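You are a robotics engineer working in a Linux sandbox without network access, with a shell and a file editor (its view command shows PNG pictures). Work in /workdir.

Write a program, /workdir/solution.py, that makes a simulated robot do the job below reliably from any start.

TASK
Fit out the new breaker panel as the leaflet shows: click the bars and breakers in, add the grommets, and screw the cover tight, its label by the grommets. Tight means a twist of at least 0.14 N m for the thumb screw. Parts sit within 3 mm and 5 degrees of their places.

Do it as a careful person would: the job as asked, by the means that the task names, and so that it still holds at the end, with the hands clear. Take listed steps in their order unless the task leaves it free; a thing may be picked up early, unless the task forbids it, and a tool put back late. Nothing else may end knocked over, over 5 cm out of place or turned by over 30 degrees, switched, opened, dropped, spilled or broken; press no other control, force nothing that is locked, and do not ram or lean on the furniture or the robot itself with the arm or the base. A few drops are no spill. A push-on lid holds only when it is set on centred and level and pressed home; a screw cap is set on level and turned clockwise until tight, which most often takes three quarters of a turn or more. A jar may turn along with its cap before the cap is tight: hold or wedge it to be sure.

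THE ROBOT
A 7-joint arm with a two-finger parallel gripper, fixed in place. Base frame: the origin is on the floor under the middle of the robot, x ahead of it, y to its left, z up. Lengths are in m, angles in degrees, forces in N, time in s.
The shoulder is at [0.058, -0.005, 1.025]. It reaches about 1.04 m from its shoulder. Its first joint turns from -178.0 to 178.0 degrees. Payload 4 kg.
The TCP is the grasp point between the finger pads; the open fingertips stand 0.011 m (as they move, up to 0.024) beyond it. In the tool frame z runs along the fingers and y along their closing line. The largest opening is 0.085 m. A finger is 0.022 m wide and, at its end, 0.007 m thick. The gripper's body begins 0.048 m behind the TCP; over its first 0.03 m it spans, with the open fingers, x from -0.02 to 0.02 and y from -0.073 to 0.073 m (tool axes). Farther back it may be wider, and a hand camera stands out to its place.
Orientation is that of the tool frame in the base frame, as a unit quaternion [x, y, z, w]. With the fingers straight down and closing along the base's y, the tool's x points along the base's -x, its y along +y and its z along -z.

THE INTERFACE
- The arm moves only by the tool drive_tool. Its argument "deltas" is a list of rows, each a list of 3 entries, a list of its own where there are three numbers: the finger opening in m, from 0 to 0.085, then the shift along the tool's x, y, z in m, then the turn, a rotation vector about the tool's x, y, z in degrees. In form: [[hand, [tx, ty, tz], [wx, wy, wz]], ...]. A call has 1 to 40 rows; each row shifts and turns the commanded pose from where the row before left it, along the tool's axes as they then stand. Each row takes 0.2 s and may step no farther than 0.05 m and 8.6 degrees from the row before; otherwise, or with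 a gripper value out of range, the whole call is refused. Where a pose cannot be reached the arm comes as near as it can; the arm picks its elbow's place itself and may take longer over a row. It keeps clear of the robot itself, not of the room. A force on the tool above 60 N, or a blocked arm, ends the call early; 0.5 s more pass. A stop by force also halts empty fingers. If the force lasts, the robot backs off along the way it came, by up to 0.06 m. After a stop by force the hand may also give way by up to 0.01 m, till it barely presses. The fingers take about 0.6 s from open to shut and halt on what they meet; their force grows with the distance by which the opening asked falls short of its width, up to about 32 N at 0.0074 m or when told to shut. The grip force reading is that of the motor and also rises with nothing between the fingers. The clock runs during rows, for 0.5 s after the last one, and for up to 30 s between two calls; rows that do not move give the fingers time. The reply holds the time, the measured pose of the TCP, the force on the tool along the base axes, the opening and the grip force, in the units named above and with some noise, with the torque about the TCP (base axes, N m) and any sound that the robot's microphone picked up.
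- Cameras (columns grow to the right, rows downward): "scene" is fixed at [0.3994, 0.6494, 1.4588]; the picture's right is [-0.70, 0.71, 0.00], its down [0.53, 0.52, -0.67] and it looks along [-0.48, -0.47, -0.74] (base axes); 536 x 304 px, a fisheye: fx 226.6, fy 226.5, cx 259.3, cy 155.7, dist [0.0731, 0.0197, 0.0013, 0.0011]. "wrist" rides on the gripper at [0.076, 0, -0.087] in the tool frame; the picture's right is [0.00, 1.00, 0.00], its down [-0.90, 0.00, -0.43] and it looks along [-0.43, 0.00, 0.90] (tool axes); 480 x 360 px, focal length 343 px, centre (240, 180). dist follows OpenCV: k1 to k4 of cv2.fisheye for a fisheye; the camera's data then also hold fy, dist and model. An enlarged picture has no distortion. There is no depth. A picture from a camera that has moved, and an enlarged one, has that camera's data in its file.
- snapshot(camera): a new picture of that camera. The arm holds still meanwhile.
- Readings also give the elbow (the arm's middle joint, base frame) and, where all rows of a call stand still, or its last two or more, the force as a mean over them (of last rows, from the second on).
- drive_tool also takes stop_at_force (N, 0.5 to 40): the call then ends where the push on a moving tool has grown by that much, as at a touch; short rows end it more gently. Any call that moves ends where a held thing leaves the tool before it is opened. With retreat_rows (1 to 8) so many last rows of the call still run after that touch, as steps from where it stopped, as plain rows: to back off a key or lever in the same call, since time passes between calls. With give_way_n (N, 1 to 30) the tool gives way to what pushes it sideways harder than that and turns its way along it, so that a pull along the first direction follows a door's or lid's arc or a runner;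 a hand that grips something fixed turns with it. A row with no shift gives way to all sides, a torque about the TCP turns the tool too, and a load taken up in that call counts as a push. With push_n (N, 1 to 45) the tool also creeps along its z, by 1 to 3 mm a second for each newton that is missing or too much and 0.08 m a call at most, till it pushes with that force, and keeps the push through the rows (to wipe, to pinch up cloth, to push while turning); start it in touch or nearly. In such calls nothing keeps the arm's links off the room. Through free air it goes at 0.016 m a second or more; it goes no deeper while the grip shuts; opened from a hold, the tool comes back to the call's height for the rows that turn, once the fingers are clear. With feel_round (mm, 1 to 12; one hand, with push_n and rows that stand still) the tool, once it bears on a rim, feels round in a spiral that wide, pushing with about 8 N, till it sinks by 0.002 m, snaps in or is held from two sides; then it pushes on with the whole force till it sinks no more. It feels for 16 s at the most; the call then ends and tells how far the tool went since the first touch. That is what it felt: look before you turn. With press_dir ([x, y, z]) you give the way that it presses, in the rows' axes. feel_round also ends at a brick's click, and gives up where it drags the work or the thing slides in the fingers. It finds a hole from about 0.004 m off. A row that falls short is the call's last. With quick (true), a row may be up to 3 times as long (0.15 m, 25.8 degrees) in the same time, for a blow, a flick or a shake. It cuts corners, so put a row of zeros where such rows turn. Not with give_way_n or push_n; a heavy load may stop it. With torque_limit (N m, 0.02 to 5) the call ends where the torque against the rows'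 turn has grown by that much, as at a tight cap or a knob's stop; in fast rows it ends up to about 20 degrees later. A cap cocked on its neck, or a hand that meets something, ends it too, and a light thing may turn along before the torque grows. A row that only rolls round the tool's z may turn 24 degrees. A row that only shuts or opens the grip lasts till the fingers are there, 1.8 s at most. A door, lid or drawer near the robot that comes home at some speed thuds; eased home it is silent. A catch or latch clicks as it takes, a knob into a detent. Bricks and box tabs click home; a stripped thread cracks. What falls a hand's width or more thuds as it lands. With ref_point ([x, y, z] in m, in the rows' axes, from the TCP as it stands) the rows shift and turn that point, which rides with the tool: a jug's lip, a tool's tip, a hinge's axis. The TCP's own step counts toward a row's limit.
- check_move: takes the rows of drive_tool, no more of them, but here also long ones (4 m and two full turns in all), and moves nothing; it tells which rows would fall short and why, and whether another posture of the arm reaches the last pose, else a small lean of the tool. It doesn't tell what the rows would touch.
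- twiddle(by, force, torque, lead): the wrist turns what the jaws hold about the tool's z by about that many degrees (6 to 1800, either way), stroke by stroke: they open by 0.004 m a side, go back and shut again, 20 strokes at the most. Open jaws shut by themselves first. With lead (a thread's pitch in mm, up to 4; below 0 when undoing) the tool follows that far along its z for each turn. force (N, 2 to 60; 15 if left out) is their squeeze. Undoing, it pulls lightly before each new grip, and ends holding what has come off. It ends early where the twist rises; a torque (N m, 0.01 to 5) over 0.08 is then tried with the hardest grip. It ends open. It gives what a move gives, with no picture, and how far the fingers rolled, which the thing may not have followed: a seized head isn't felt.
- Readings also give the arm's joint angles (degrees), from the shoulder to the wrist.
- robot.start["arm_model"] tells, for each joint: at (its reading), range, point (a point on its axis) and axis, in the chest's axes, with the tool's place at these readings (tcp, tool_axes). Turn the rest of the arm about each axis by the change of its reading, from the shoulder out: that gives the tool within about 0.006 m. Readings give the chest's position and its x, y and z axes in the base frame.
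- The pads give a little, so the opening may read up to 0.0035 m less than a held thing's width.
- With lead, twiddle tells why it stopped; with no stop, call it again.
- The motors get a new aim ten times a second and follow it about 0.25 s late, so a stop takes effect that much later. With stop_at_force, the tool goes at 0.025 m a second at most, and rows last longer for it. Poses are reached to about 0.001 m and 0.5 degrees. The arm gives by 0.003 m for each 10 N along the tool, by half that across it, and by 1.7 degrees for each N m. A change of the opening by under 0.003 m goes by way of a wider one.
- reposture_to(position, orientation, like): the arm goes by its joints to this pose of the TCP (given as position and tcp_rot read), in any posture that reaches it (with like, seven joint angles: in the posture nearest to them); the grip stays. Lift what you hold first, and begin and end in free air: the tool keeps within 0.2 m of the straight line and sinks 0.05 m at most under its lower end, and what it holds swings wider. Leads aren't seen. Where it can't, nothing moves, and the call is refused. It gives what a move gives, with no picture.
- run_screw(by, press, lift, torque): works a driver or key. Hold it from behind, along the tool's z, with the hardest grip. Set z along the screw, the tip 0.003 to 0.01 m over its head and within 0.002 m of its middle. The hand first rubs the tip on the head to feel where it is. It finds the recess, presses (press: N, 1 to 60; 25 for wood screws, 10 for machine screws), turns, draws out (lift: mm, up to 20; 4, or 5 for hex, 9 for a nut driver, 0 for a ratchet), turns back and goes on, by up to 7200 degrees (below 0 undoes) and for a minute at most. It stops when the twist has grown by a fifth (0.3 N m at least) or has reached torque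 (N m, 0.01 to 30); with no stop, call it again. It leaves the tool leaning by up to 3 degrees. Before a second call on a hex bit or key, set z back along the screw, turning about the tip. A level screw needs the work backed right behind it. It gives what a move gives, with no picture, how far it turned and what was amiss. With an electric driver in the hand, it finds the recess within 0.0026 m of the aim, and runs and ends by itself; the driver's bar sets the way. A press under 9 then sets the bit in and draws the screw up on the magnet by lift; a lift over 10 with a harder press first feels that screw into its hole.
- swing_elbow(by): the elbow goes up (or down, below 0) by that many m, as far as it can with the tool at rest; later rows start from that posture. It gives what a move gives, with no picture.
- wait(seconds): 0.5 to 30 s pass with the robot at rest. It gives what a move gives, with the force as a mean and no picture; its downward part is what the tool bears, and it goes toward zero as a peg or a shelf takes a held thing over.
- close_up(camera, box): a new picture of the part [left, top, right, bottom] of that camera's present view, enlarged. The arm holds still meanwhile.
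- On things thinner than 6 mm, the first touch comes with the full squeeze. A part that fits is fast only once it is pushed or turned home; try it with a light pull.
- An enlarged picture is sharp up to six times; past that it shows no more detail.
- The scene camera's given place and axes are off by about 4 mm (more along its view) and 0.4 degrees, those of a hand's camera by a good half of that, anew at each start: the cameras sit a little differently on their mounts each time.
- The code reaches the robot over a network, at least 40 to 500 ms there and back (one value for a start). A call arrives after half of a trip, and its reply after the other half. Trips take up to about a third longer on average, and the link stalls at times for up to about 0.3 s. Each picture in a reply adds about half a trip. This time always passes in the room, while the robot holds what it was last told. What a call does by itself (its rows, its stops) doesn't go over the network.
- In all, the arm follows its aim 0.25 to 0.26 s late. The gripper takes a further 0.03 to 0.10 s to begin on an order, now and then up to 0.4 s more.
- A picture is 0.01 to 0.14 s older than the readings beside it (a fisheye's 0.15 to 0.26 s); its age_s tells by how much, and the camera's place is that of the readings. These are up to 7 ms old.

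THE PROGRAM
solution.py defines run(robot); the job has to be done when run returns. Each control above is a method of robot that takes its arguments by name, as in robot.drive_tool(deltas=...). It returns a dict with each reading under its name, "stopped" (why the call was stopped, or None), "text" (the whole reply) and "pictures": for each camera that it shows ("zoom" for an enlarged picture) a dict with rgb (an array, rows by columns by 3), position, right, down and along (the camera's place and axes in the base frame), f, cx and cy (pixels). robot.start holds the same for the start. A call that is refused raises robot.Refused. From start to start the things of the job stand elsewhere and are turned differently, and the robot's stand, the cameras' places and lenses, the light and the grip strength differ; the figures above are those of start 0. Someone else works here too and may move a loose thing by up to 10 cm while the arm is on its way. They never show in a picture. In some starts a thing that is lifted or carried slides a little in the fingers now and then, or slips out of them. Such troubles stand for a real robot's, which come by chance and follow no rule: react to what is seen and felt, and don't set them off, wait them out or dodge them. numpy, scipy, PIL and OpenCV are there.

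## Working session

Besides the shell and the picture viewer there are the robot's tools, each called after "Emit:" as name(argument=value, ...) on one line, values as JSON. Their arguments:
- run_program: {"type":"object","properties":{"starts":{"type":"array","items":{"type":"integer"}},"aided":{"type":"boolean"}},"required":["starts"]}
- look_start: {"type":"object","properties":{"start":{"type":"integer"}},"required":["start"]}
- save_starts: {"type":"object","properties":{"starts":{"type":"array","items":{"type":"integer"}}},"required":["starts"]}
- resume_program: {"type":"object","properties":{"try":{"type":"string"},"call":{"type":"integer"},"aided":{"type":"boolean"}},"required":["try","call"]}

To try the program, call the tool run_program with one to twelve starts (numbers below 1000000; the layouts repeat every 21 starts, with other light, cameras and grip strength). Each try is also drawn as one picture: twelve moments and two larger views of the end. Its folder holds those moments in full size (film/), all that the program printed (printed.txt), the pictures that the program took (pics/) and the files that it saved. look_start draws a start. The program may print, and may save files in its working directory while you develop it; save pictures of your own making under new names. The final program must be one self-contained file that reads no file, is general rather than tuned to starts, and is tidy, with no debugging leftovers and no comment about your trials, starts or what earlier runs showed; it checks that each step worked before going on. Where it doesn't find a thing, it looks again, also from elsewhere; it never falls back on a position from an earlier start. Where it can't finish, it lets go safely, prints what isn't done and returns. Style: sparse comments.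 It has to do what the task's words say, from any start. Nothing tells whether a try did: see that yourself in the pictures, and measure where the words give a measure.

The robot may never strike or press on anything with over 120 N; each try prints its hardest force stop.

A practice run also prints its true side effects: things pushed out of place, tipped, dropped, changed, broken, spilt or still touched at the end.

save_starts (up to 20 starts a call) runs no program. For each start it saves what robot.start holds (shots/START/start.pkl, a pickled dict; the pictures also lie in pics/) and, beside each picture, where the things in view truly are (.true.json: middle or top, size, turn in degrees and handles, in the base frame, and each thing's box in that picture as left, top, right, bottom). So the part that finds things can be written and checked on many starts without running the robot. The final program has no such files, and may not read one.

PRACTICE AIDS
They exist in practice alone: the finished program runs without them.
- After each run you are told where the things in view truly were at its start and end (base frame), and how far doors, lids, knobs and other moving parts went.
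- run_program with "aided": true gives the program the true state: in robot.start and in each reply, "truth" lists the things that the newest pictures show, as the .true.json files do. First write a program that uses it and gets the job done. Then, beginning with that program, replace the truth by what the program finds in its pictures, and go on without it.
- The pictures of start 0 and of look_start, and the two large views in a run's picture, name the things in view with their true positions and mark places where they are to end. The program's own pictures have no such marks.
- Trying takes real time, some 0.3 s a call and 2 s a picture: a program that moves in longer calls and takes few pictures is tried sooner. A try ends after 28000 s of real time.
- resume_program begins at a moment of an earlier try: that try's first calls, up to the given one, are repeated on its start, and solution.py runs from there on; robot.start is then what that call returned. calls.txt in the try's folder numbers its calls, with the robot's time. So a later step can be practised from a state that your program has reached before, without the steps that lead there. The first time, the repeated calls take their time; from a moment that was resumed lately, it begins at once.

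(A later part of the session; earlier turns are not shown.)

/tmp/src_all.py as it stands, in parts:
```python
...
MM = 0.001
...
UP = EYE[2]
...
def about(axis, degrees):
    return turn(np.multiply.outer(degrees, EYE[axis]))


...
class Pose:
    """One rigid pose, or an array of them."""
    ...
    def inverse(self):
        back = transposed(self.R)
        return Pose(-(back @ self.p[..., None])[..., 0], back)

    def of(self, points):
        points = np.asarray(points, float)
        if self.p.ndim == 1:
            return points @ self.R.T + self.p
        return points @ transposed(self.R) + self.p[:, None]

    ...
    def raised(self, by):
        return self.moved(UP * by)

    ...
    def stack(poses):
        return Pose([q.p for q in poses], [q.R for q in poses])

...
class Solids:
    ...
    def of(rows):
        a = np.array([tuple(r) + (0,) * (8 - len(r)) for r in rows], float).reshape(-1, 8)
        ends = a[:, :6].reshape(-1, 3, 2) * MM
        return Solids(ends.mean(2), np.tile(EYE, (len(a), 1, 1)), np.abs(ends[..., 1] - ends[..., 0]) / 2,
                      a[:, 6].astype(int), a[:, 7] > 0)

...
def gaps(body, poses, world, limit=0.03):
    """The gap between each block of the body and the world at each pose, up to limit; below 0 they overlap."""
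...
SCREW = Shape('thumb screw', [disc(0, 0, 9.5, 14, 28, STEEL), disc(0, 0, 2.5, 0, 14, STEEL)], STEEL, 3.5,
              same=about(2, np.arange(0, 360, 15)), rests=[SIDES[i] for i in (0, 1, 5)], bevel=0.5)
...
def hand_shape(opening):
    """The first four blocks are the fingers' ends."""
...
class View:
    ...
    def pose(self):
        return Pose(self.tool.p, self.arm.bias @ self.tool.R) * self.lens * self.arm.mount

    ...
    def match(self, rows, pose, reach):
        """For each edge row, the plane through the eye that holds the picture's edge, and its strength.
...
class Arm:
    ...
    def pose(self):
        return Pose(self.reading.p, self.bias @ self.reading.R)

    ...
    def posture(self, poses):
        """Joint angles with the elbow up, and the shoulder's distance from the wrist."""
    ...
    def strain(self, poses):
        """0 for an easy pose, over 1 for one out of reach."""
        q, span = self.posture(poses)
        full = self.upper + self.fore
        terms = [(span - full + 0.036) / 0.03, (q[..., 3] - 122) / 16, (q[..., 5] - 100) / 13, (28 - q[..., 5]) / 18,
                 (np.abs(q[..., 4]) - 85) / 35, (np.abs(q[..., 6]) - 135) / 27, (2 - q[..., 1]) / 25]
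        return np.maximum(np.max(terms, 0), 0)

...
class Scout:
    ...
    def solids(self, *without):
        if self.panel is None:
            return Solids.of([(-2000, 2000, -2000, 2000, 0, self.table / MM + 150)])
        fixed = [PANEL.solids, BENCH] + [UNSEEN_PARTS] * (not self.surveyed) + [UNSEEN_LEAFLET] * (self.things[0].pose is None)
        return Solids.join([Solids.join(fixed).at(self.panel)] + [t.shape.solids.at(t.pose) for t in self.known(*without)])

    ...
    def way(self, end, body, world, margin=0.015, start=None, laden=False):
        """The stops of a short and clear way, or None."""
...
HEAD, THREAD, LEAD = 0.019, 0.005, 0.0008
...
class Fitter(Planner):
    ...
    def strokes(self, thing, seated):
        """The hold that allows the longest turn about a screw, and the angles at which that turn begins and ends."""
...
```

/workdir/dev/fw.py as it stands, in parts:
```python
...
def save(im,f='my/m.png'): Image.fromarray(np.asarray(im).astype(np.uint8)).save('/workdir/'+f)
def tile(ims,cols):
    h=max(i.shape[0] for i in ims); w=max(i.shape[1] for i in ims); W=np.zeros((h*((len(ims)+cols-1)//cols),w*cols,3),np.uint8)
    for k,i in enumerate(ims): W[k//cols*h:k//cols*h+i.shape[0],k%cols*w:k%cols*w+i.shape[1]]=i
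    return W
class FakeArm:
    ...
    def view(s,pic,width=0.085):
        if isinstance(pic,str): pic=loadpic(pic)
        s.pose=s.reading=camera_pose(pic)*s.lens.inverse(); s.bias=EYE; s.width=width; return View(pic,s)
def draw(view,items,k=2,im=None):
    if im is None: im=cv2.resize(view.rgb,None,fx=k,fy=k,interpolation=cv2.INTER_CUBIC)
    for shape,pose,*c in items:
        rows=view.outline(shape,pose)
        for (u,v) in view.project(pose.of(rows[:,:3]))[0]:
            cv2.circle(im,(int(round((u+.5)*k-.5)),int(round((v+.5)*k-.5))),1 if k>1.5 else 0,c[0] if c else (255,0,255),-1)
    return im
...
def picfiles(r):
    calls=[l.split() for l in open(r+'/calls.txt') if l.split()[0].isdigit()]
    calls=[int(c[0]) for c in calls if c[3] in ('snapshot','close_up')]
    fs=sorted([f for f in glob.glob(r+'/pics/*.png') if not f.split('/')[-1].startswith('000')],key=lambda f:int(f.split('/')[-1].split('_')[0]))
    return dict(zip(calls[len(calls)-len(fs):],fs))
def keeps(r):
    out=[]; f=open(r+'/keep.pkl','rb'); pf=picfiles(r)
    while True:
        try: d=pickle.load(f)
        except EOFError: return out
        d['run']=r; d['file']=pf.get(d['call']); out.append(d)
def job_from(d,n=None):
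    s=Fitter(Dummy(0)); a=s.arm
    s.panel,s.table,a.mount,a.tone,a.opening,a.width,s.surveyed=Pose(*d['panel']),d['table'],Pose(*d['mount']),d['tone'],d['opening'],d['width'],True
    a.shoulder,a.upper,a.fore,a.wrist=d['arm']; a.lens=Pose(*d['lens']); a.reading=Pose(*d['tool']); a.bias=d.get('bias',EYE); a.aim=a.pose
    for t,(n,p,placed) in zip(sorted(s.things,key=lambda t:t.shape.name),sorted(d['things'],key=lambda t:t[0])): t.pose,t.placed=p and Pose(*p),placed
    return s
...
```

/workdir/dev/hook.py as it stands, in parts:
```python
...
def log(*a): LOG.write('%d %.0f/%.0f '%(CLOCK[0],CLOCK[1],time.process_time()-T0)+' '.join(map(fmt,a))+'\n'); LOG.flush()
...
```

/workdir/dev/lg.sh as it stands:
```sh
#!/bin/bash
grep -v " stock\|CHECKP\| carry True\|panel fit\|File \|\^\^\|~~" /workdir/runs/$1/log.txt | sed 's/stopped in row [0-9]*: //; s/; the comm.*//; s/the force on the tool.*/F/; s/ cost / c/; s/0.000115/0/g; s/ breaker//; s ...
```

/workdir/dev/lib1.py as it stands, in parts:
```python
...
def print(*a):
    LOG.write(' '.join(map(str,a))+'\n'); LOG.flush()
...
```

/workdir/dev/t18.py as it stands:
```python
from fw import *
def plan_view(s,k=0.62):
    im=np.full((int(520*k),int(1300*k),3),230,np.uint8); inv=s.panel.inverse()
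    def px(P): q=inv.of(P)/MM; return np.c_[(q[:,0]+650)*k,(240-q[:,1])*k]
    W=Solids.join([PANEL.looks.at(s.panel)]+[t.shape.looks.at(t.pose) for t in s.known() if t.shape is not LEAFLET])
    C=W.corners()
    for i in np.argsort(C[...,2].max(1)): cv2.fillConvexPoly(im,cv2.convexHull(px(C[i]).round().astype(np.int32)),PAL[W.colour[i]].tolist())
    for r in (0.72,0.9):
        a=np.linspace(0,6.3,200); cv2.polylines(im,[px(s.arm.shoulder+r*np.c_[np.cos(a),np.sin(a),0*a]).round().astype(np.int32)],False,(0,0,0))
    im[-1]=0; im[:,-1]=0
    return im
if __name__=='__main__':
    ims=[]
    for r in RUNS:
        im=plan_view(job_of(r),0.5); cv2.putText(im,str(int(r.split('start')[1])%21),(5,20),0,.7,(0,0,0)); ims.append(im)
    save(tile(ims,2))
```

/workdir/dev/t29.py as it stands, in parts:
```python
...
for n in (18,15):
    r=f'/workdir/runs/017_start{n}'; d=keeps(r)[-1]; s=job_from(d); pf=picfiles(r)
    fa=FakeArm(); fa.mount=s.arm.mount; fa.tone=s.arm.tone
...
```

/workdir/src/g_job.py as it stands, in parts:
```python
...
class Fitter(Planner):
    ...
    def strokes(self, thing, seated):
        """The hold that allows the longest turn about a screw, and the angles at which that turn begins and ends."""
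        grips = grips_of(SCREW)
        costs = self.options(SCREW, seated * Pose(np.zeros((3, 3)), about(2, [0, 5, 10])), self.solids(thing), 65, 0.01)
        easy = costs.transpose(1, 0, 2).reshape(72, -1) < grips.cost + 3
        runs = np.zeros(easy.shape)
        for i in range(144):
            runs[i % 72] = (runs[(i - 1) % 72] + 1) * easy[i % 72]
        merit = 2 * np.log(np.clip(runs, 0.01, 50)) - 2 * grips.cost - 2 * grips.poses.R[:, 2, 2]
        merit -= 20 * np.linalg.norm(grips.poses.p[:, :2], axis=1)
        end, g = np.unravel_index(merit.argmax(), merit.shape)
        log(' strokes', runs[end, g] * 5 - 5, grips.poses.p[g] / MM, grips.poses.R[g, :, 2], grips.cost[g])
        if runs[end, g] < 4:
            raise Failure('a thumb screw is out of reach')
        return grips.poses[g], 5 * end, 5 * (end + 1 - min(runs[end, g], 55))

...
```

```bash
cd /workdir/dev; cat > t30.py <<'EOF'
from t18 import *
ims=[]
for n in (8,12,13,20,22,6):
    r=f'/workdir/runs/017_start{n}'; d=keeps(r)[-1]; s=job_from(d)
    im=plan_view(s,1.0)[130:520,250:950].copy(); cv2.putText(im,str(n),(5,20),0,.7,(0,0,0)); ims.append(im)
save(tile(ims,2))
EOF
OMP_NUM_THREADS=1 python3 t30.py
```

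```text
(no output)
```

View /workdir/my/m.png

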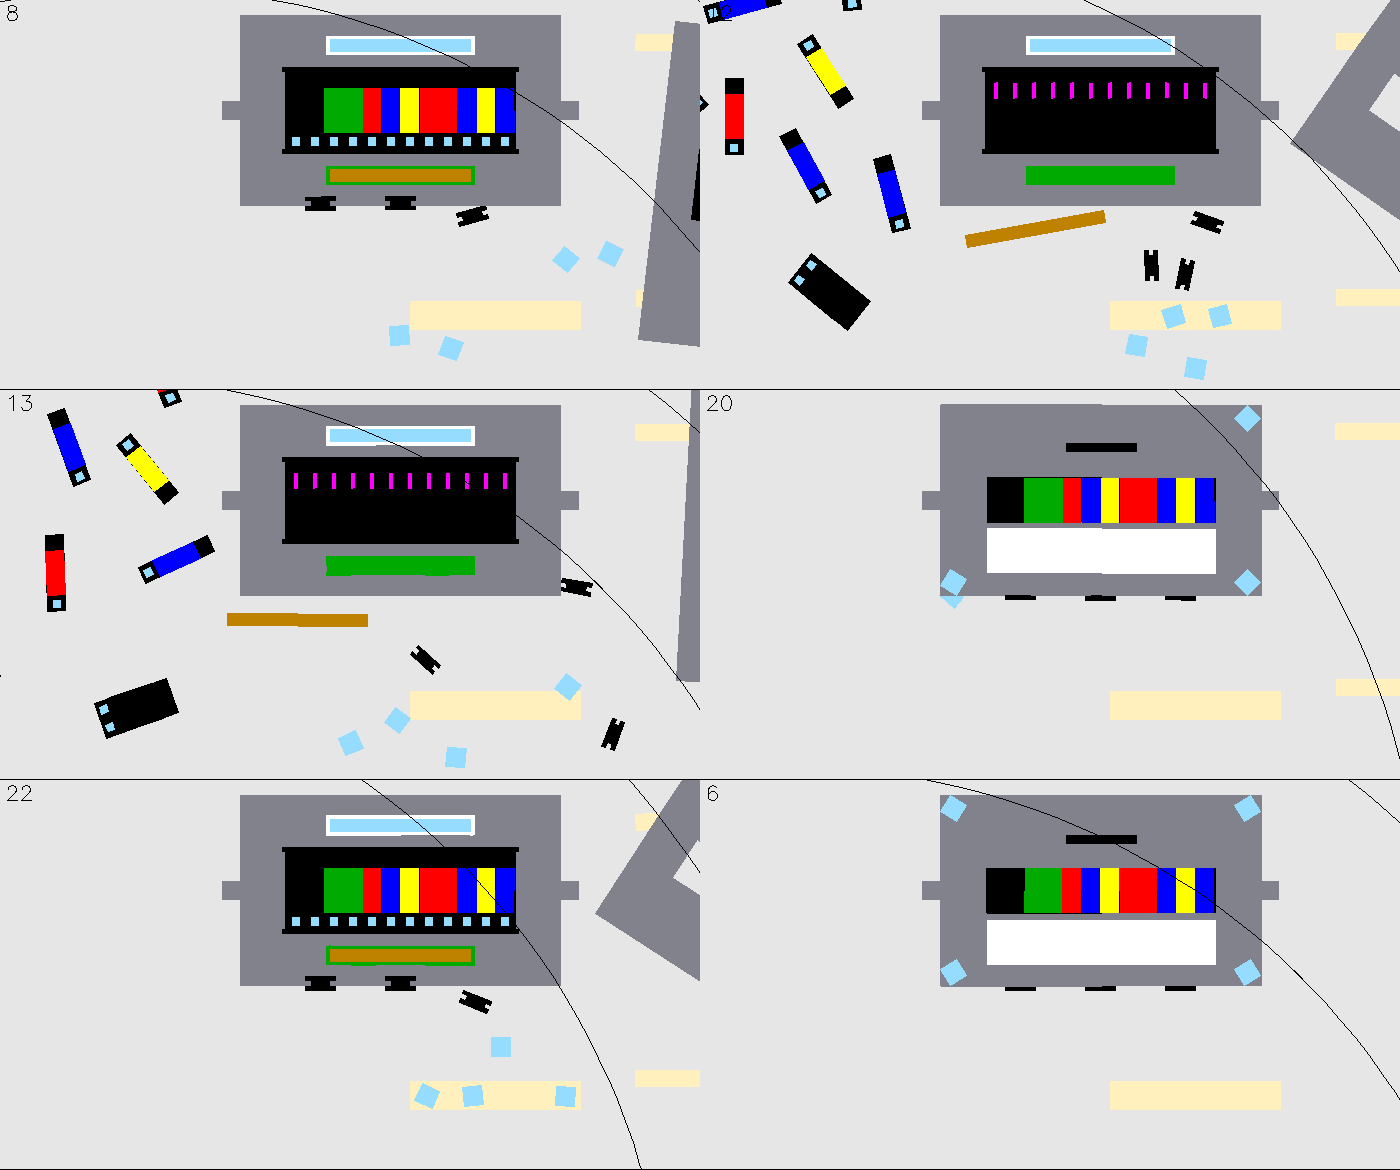

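```bash
cd /workdir; dev/lg.sh 017_start20 | awk '/measure cover/{p=1} p' | sed 's/  feel t:.*//; s/thumb screw/scr/' | grep -v "review\|inspect.*0\.[6-9]" | cut -c1-130 | head -70; for n in 6 16; do grep -B3 -A1 "was missed" runs/017_start$n/log.txt | cut -c1-140; done
```

```text
366 624/72  measure cover 0.932 0.967 0.795 [-0.165 0.213 -0.334] [0.094 0.010 -0.032]
366 624/75 move cover final c1.9 w 0.008 hold [-9.3 52.0 30.1] [0.5 0 -0.866] lean 30.1 30
373 638/75  grip True 7.9 [0.487 0.078 -0.283] [-0.190 0.120 0.330]
376 646/76  in hand cover 0.581 0.926 [-0.556 0.082 -0.725] [0.603 0.280 -0.004]
382 654/76  lower [0.727 0.382 0.042] [-1.2 0.7 -3.4]  F
389 663/77  measure cover 0.942 0.474 0.773 [1.0 0.7 1.2] [-0.057 0.083 -0.161]
389 663/77  holes [0.8 1.1 1.5 1.2 0.3 0.9 0.8 0.3 1.0 1.2 1.1 1.3]
390 665/77 move scr final c2.08 w 0.019 hold [-0.0 -11.0 42.9] [0 0.259 -0.966] lean 15 15
398 676/78  grip True 7.3 [-0.151 -0.032 0.169] [-0.1 0.290 0.020]
401 680/78 MISHAP the scr was missed
406 686/80  hunt scr [-151.2 -90.9 13.6] [0 0 -1.0] 0.797 0.396 0.565 60.2
406 686/80  hunt scr [-147.2 -96.3 13.5] [0 0 1.0] 0.986 0 0.712 0
406 686/80  hunt scr [8.9 100.0 9.1] [-1.0 0 0] 0.822 0.038 0.57 61.4
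406 686/80  hunt scr [-99.3 -102.2 15.9] [-0.079 -0.328 -0.941] 0.838 0.537 0.622 0.686
406 686/80  hunt scr [-271.7 86.5 10.0] [0.779 -0.186 0.599] 0.145 0.49 0.0518 342
406 686/80  hunt scr [-266.9 84.1 15.5] [0.180 0.784 -0.595] 0.137 0.473 0.0227 436
406 686/80  hunt scr [-42.6 -103.8 13.6] [0 0 -1.0] 0.866 0 0.784 0
410 694/83  hunt scr [-150.6 -85.3 9.1] [-1.0 0 0] 0.637 -0.0941 0.393 173
410 694/83  hunt scr [-155.6 -87.0 13.6] [0 0 -1.0] 0.577 0.0259 0.349 183
410 694/83  hunt scr [-110.3 -81.4 9.1] [-1.0 0 0] 0.573 0.156 0.331 49.7
410 694/83  hunt scr [-174.2 -39.9 15.5] [-0.772 -0.218 -0.597] 0.227 0.223 0.0328 642
414 700/85  hunt scr [-141.4 80.9 9.1] [-1.0 0 0] 0.859 -0.218 0.795 7.06
414 700/85  hunt scr [-152.5 -84.7 9.1] [-1.0 0 0] 0.713 0.564 0.474 77.4
414 700/85  hunt scr [-153.5 -87.3 13.5] [0 0 1.0] 0.8 0.131 0.467 90.7
414 700/85  hunt scr [-175.4 0.9 19.1] [0.545 0.249 -0.801] 0.538 -0.112 0.28 796
414 700/85  hunt scr [-176.9 -0.7 11.0] [-0.697 0.220 0.683] 0.534 -0.106 0.289 770
414 700/85  hunt scr [-175.2 9.0 11.5] [-0.679 -0.086 0.729] 0.529 -0.071 0.277 756
414 700/85  hunt scr [-215.2 184.3 12.4] [-0.585 0.050 0.810] 0.692 0.325 0.523 88.5
418 707/88  hunt scr [-144.4 -91.0 9.1] [-1.0 0 0] 0.999 0.125 0.909 10.5
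418 707/88  hunt scr [-137.3 -103.1 13.5] [0 0 1.0] 0.885 0.452 0.7 20.9
418 707/88  hunt scr [-147.6 -94.2 13.6] [0 0 -1.0] 0.898 0.638 0.818 17.9
418 707/88  hunt scr [-127.4 -111.6 11.8] [0.418 0.505 0.755] 0.83 0.333 0.599 17.6
418 707/88  hunt scr [-134.3 -105.8 12.0] [-0.830 -0.506 -0.235] 0.884 0.553 0.623 38.9
418 707/88  hunt scr [-127.3 -108.7 16.5] [0.006 -0.522 -0.853] 0.86 0.277 0.634 44.8
418 707/88  hunt scr [-133.6 -106.2 15.9] [-0.722 -0.238 -0.650] 0.944 0.268 0.649 22.2
418 707/90 move scr final c0.531 w 0.019 hold [5.3 9.1 40.9] [-0.129 -0.224 -0.966] lean 15 15
426 724/91  grip True 18.7 [0.6 0.9 1.1] [-0.1 0.140 0.380]
429 729/92  in hand scr 0.467 0.61 [0.279 -0.484 0.729] [-0.001 0.183 0]
433 734/92  lower [-0.1 -0.4 5.4] [0.2 -0.3 -0.2]  F
434 740/92 
434 740/92  felt [-0.4 -1.2 1.0] [-0.4 -0.1 2.5] 
438 744/92  verify 0.825 0.188 0.46 [-0.0 -0.1 1.8] [0.296 -0.023 0]
439 746/93 move scr final c0.401 w 0.019 hold [-0.2 -0.3 41.6] [0.129 0.224 -0.966] lean 15 15
447 758/93  grip True 18.9 [-0.468 0.167 -0.307] [0.530 -0.1 0.040]
450 764/94  in hand scr 0.776 0.86 [-1.5 -0.4 -5.6] [0.001 0.269 0]
457 773/94  lower [0.7 -0.4 5.6] [0.2 -0.5 0.6]  F
458 777/94 
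458 777/94  felt [-1.4 -0.4 0.7] [-0.2 0.1 2.2] 
462 782/94  verify 0.77 0.00149 0.547 [-0.207 -0.297 0.682] [0.385 -0.243 -0.005]
463 783/94 move scr final c0.327 w 0.019 hold [1.3 -4.8 43.3] [0 0 -1.0] lean 0 0
469 793/95  grip True 18.6 [-0.545 0.655 0.454] [-0.120 -0.350 0.6]
472 797/95  in hand scr 0.656 0.706 [0.481 -0.276 0.298] [0 0.124 0]
478 805/95  lower [0.233 -0.591 -0.813] [-1.6 -3.2 -0.1]  F
482 809/95  verify 0.803 -0.704 0.457 [0.104 -0.026 0.335] [0.129 0.270 0.004]
483 810/96 Traceback (most recent call last):
    s.fit_out(); print('done')
    self.install(earlier)
    raise Failure(f'there is no grip for the {shape.name}')
<run_path>.Failure: there is no grip for the scr

71 177/43 move main breaker final cost 0.927 w 0.044 hold [0.0 0.0 73.4] [0.000 0.000 -1.000] lean 0.000115 0.000115
73 182/43  inspect main breaker 0.813 0.939 0.521 [0.397 0.889 -0.000] -1.14
78 191/43  grip True 33.3 [0.271 -0.025 0.822] [0.060 0.080 0.310]
81 197/43 MISHAP the main breaker was missed
86 205/44  review double breaker 2 1.28 0.779 0.652 0.601 [0.418 -0.457 -0.000]
310 515/71  review thumb screw 1 0.205 0.735 0.62 0.355 [0.795 -0.566 -0.000]
310 515/71  review thumb screw 1 0.025 0.998 1 0.911 [0.770 0.260 -0.000]
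314 520/71  grip True 19.2 [-0.456 -0.259 0.092] [0.120 -0.200 0.000]
317 525/71 MISHAP the grommet was missed
322 531/72  review grommet 2 0.984 0.88 0.135 0.52 [-0.371 0.405 -0.000]
```

```bash
cd /workdir/dev; cat > t31.py <<'EOF'
from fw import *
r='/workdir/runs/017_start6'; s=job_from(keeps(r)[-1]); arm=s.arm
seat=s.seats[16]; scr=lambda seat:[t for t in s.things if t.shape is SCREW and np.linalg.norm(t.pose.p-s.panel.of(seat.spot))<0.003][0]
seated=s.panel*Pose(seat.spot-UP*THREAD); hold,b,e=s.strokes(scr(seat),seated); scr(seat).pose=seated
seat2=s.seats[17]; seated2=s.panel*Pose(seat2.spot-UP*THREAD); h2,b2,e2=s.strokes(scr(seat2),seated2); end=(seated2*Pose(R=about(2,b2))*h2).raised(0.03)
print(arm.posture(end),arm.strain(end))
arm.opening=arm.width=0.028
for a in (b,b-72,b-150,e):
    arm.aim=(seated*Pose(R=about(2,a))*hold).raised(0.04); t=time.time(); w=s.way(end,hand_shape(0.028),s.solids()); print(arm.posture(arm.aim)[0],w and len(w),time.time()-t, gaps(hand_shape(0.028),Pose.stack([arm.aim,end]),s.solids()).min(1))
EOF
OMP_NUM_THREADS=1 python3 t31.py
```

```text
 strokes 265 [0.0 0.0 39.3] [0.000 0.000 -1.000] 0
 strokes 95 [6.8 0.0 42.7] [-0.500 0.000 -0.866] 0.0733
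(array([  1.61,  75.46,   0.  ,  13.83, -26.1 ,  75.44,  61.62]), np.float64(0.7299822079556965)) 1.0253965237794267
[ 27.72  40.19   0.    81.29  -0.    58.52 107.28] None 0.7450153827667236 [0.03 0.01]
[27.72 40.19  0.   81.29 -0.   58.52 35.28] None 0.7306544780731201 [0.03 0.01]
[ 27.72  40.19   0.    81.29  -0.    58.52 -42.72] None 0.7537317276000977 [0.03 0.01]
[  27.72   40.19    0.     81.29   -0.     58.52 -157.72] None 0.44092297554016113 [0.03 0.01]
```

```bash
cd /workdir/dev; cat > t32.py <<'EOF'
from fw import *
r='/workdir/runs/017_start20'; K=keeps(r); d=[k for k in K if k['call']<400][-1]; s=job_from(d); pf=picfiles(r)
print(d['kind'],d['call'],s.panel.inverse().of(d['pose'][0])/MM, s.panel.inverse().of([0.241,-0.435,0.754])/MM)
fa=FakeArm(); fa.mount=s.arm.mount; fa.tone=s.arm.tone
vs=[fa.view(pf[k]) for k in sorted(pf) if 392<k<415]; fa.bias=s.arm.bias
P=Pose([0.241,-0.435,0.74])
save(tile([draw(v,[(SCREW,P)],1) for v in vs[:6]],3))
EOF
OMP_NUM_THREADS=1 python3 t32.py
```

```text
inspect 392 [-168.18   -6.41   -0.38] [  34.92 -249.44   13.64]
```

View /workdir/my/m.png

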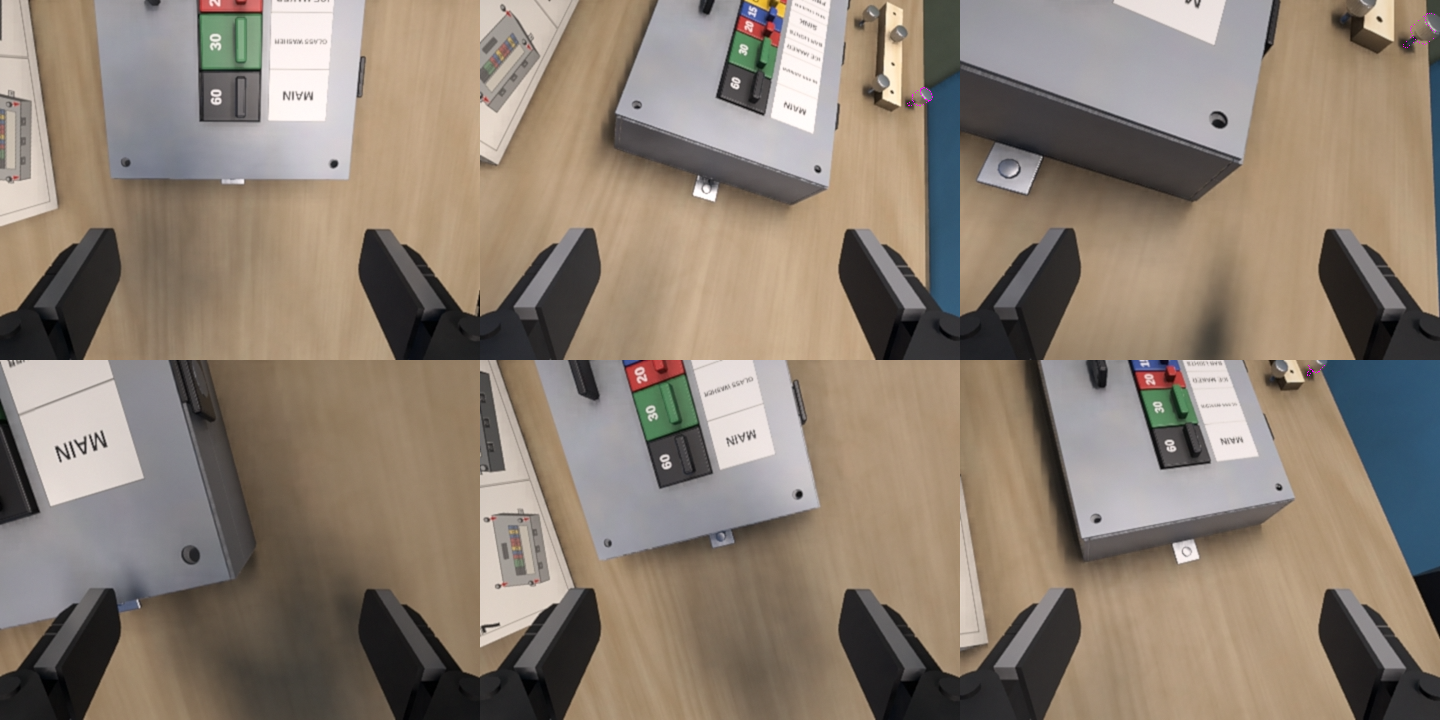

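```bash
cd /workdir; cat > dev/t33.py <<'EOF'
import re,glob,sys,collections
acc=collections.defaultdict(list); rej=collections.defaultdict(list)
for f in sorted(glob.glob(f'/workdir/runs/{sys.argv[1]}_*/log.txt')):
    n=f.split('start')[1].split('/')[0]; calls=set()
    for l in open(f):
        m=re.match(r'(\d+) \S+\s+stock (.*) \[(.*)\] (\S+) (\S+) (\S+) (\S+) (\S+) (\S+) (\S+)',l)
        if m:
            calls.add(m[1]); v=[float(m[i]) for i in range(4,10)]
            if m[10]=='True': acc[m[2]].append((v[3],n,m[3],v))
            elif v[5]<4: rej[m[2]].append((v[3],n,m[3],v,m[10]))
    print(n,sorted(calls),end='; ')
print()
for k in acc:
    print(k,'merit median %.2f'%sorted(acc[k])[len(acc[k])//2][0])
    for a in sorted(acc[k])[:(4 if k in('thumb screw','cover rest') else 1)]: print('    acc',*a[1:])
    for a in sorted(rej[k])[::-1][:(3 if k in('thumb screw',) else 1)]: print('    rej',*a[1:])
EOF
python3 dev/t33.py 017 | cut -c1-200; grep "stock thumb" runs/017_start20/log.txt | cut -c1-110
```

```text
12 ['27']; 13 ['27']; 15 ['28']; 16 ['28']; 17 ['28', '34', '40', '46', '52', '58']; 18 ['30']; 20 ['28', '34']; 22 ['28']; 6 ['28']; 8 ['28']; 
leaflet merit median 1.09
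    acc 22 81.5 189.2 5.9 [0.981, 0.61, 0.848, 0.873, 1.11, -30.0]
    rej 17 23.3 151.7 3.7 [0.682, 0.721, 0.479, 0.642, 1.07, 3.33] 0
cover merit median 1.98
    acc 20 352.1 -34.2 18.5 [0.849, 0.953, 0.769, 1.81, 2.62, -30.0]
    rej 13 -29.9 339.8 10.4 [0.763, -0.83, 0.811, 0.143, 0.399, 3.98] 0
screw strip merit median 2.13
    acc 15 95.2 -204.9 -0.4 [0.85, 0.659, 0.658, 1.82, 3.16, -30.0]
    rej 13 321.1 74.1 -0.4 [0.721, 0.0767, 0.408, 0.745, 2.23, 0.0721] 0
double breaker merit median 0.38
    acc 22 -444.6 -202.3 -0.4 [0.822, 0.789, 0.61, 0.26, 0.445, -30.0]
    rej 15 -119.7 253.7 -0.4 [0.746, -0.406, 0.604, 0.117, 0.355, -30.0] 0
red breaker merit median 0.74
    acc 18 -424.5 163.8 -0.4 [0.788, 0.627, 0.646, 0.311, 0.702, -30.0]
    rej 6 -287.1 -104.9 -0.4 [0.778, 0.288, 0.567, 0.551, 1.32, -23.3] 0
blue breaker merit median 0.96
    acc 12 -294.7 -55.3 -0.4 [0.787, 0.712, 0.565, 0.495, 1.02, -30.0]
    rej 15 -124.5 311.1 -0.4 [0.933, -1.0, 0.832, 0.0714, 0.135, -30.0] 0
yellow breaker merit median 0.80
    acc 15 -395.0 -96.7 -0.4 [0.76, 0.42, 0.579, 0.369, 0.899, -30.0]
    rej 18 -223.3 332.0 -0.4 [0.958, -1.0, 0.937, 0.053, 0.0962, -30.0] 0
main breaker merit median 0.78
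    acc 17 -295.2 -198.0 -0.4 [0.804, 0.794, 0.588, 0.325, 0.621, -29.6]
    rej 6 -198.9 278.3 -0.4 [0.375, 0.226, 0.251, 0.00115, 0.451, -30.0] 0
ground bar merit median 1.62
    acc 20 -161.8 -109.5 -0.4 [0.709, 0.86, 0.421, 1.38, 2.93, -2.01]
    rej 15 -169.3 -231.7 -0.4 [0.71, -0.00454, 0.501, 0.53, 1.71, -20.1] 0
neutral bar merit median 0.85
    acc 8 -153.0 -234.1 -0.4 [0.741, 0.937, 0.506, 0.513, 1.0, -30.0]
    rej 17 349.4 -67.0 -0.4 [0.512, 0.239, 0.335, 0.243, 1.55, -5.05] 0
grommet merit median 1.80
    acc 13 175.8 -86.6 -0.4 [0.877, 0.425, 0.465, 0.625, 1.13, 0.0618]
    rej 13 302.7 44.5 -0.4 [0.609, 0.186, 0.321, 0.217, 0.774, -2.36] 0
thumb screw merit median 0.53
    acc 20 -168.6 -3.6 -0.4 [0.626, 0.17, 0.418, 0.0358, 0.105, 3.38]
    acc 12 95.0 -257.9 -1.0 [0.755, 0.408, 0.353, 0.247, 0.425, -30.0]
    acc 15 -58.6 -224.5 -0.3 [0.679, 0.593, 0.285, 0.256, 0.425, -27.1]
    acc 18 94.2 -223.7 1.6 [0.734, 0.506, 0.465, 0.258, 0.37, -24.6]
    rej 20 35.0 -249.0 -0.6 [0.64, 0.333, 0.236, 0.277, 0.63, -30.0] False
    rej 17 191.3 -146.8 0.5 [0.58, 0.201, 0.197, 0.219, 0.745, -15.3] False
    rej 17 192.9 -149.2 -0.8 [0.527, 0.254, 0.187, 0.214, 0.815, -14.7] False
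cover rest merit median 0.41
    acc 17 317.0 63.9 -0.4 [0.658, 0.204, 0.375, 0.0762, 0.281, -0.832]
    acc 18 316.6 -183.5 -0.4 [0.673, 0.0932, 0.53, 0.111, 0.396, -0.662]
    acc 18 331.9 63.2 -0.4 [0.63, 0.257, 0.348, 0.132, 0.531, -0.648]
    acc 17 312.5 -182.9 -0.4 [0.715, 0.394, 0.542, 0.138, 0.417, -0.946]
    rej 13 315.3 -188.2 -0.4 [0.854, -0.0955, 0.739, 0.682, 1.56, -0.491] False
28 50/31  stock thumb screw [133.8 -161.0 -0.4] 0.685 0.583 0.318 0.743 1.21 -30 True
28 50/31  stock thumb screw [26.2 -182.7 -0.7] 0.698 0.688 0.352 0.727 1.1 -17.6 True
28 50/31  stock thumb screw [118.9 -205.8 1.6] 0.865 0.726 0.63 0.564 0.525 -18.6 True
28 50/31  stock thumb screw [35.0 -249.0 -0.6] 0.64 0.333 0.236 0.277 0.63 -30 False
28 50/31  stock thumb screw [-207.9 335.5 -0.6] 0.373 0.814 0.118 0.0976 0.235 -30 False
28 50/31  stock thumb screw [-208.1 268.6 -0.5] 0.32 0.88 0.041 0.0932 0.225 -30 False
28 50/31  stock thumb screw [-208.2 305.1 -0.5] 0.292 0.882 0.0199 0.0879 0.23 -30 False
28 50/31  stock thumb screw [-208.0 294.3 -0.5] 0.265 0.883 0.0573 0.0811 0.235 -30 False
28 50/31  stock thumb screw [-200.6 226.5 -0.5] 0.225 0.886 0.0274 0.073 0.225 -18.3 False
28 50/31  stock thumb screw [-200.8 249.1 -0.6] 0.222 0.858 0.0222 0.0665 0.23 -30 False
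28 50/31  stock thumb screw [-192.3 335.5 -0.2] 0.238 0.808 0.0543 0.0645 0.235 -30 False
28 50/31  stock thumb screw [-200.9 313.3 -0.6] 0.183 0.867 0.0094 0.0576 0.245 -30 False
28 50/31  stock thumb screw [-192.9 255.8 -0.4] 0.172 0.837 0.0174 0.0517 0.24 -30 False
28 50/31  stock thumb screw [-174.3 293.7 -0.3] 0.231 0.665 0.0495 0.0428 0.24 -30 False
34 88/35  stock thumb screw [35.2 -248.5 -0.1] 0.68 0.312 0.239 0.18 0.38 -30 False
34 88/35  stock thumb screw [-168.6 -3.6 -0.4] 0.626 0.17 0.418 0.0358 0.105 3.38 True
34 88/35  stock thumb screw [-219.8 277.9 -0.4] 0.976 0 0.829 0.0115 0.02 -30 0
34 88/35  stock thumb screw [-270.6 -225.3 -0.4] 0.651 -0.284 0.609 0.011 0.07 17.3 0
34 88/35  stock thumb screw [-430.5 -56.8 -0.4] 0.466 0.0602 0.274 0.00407 0.05 20.4 0
```

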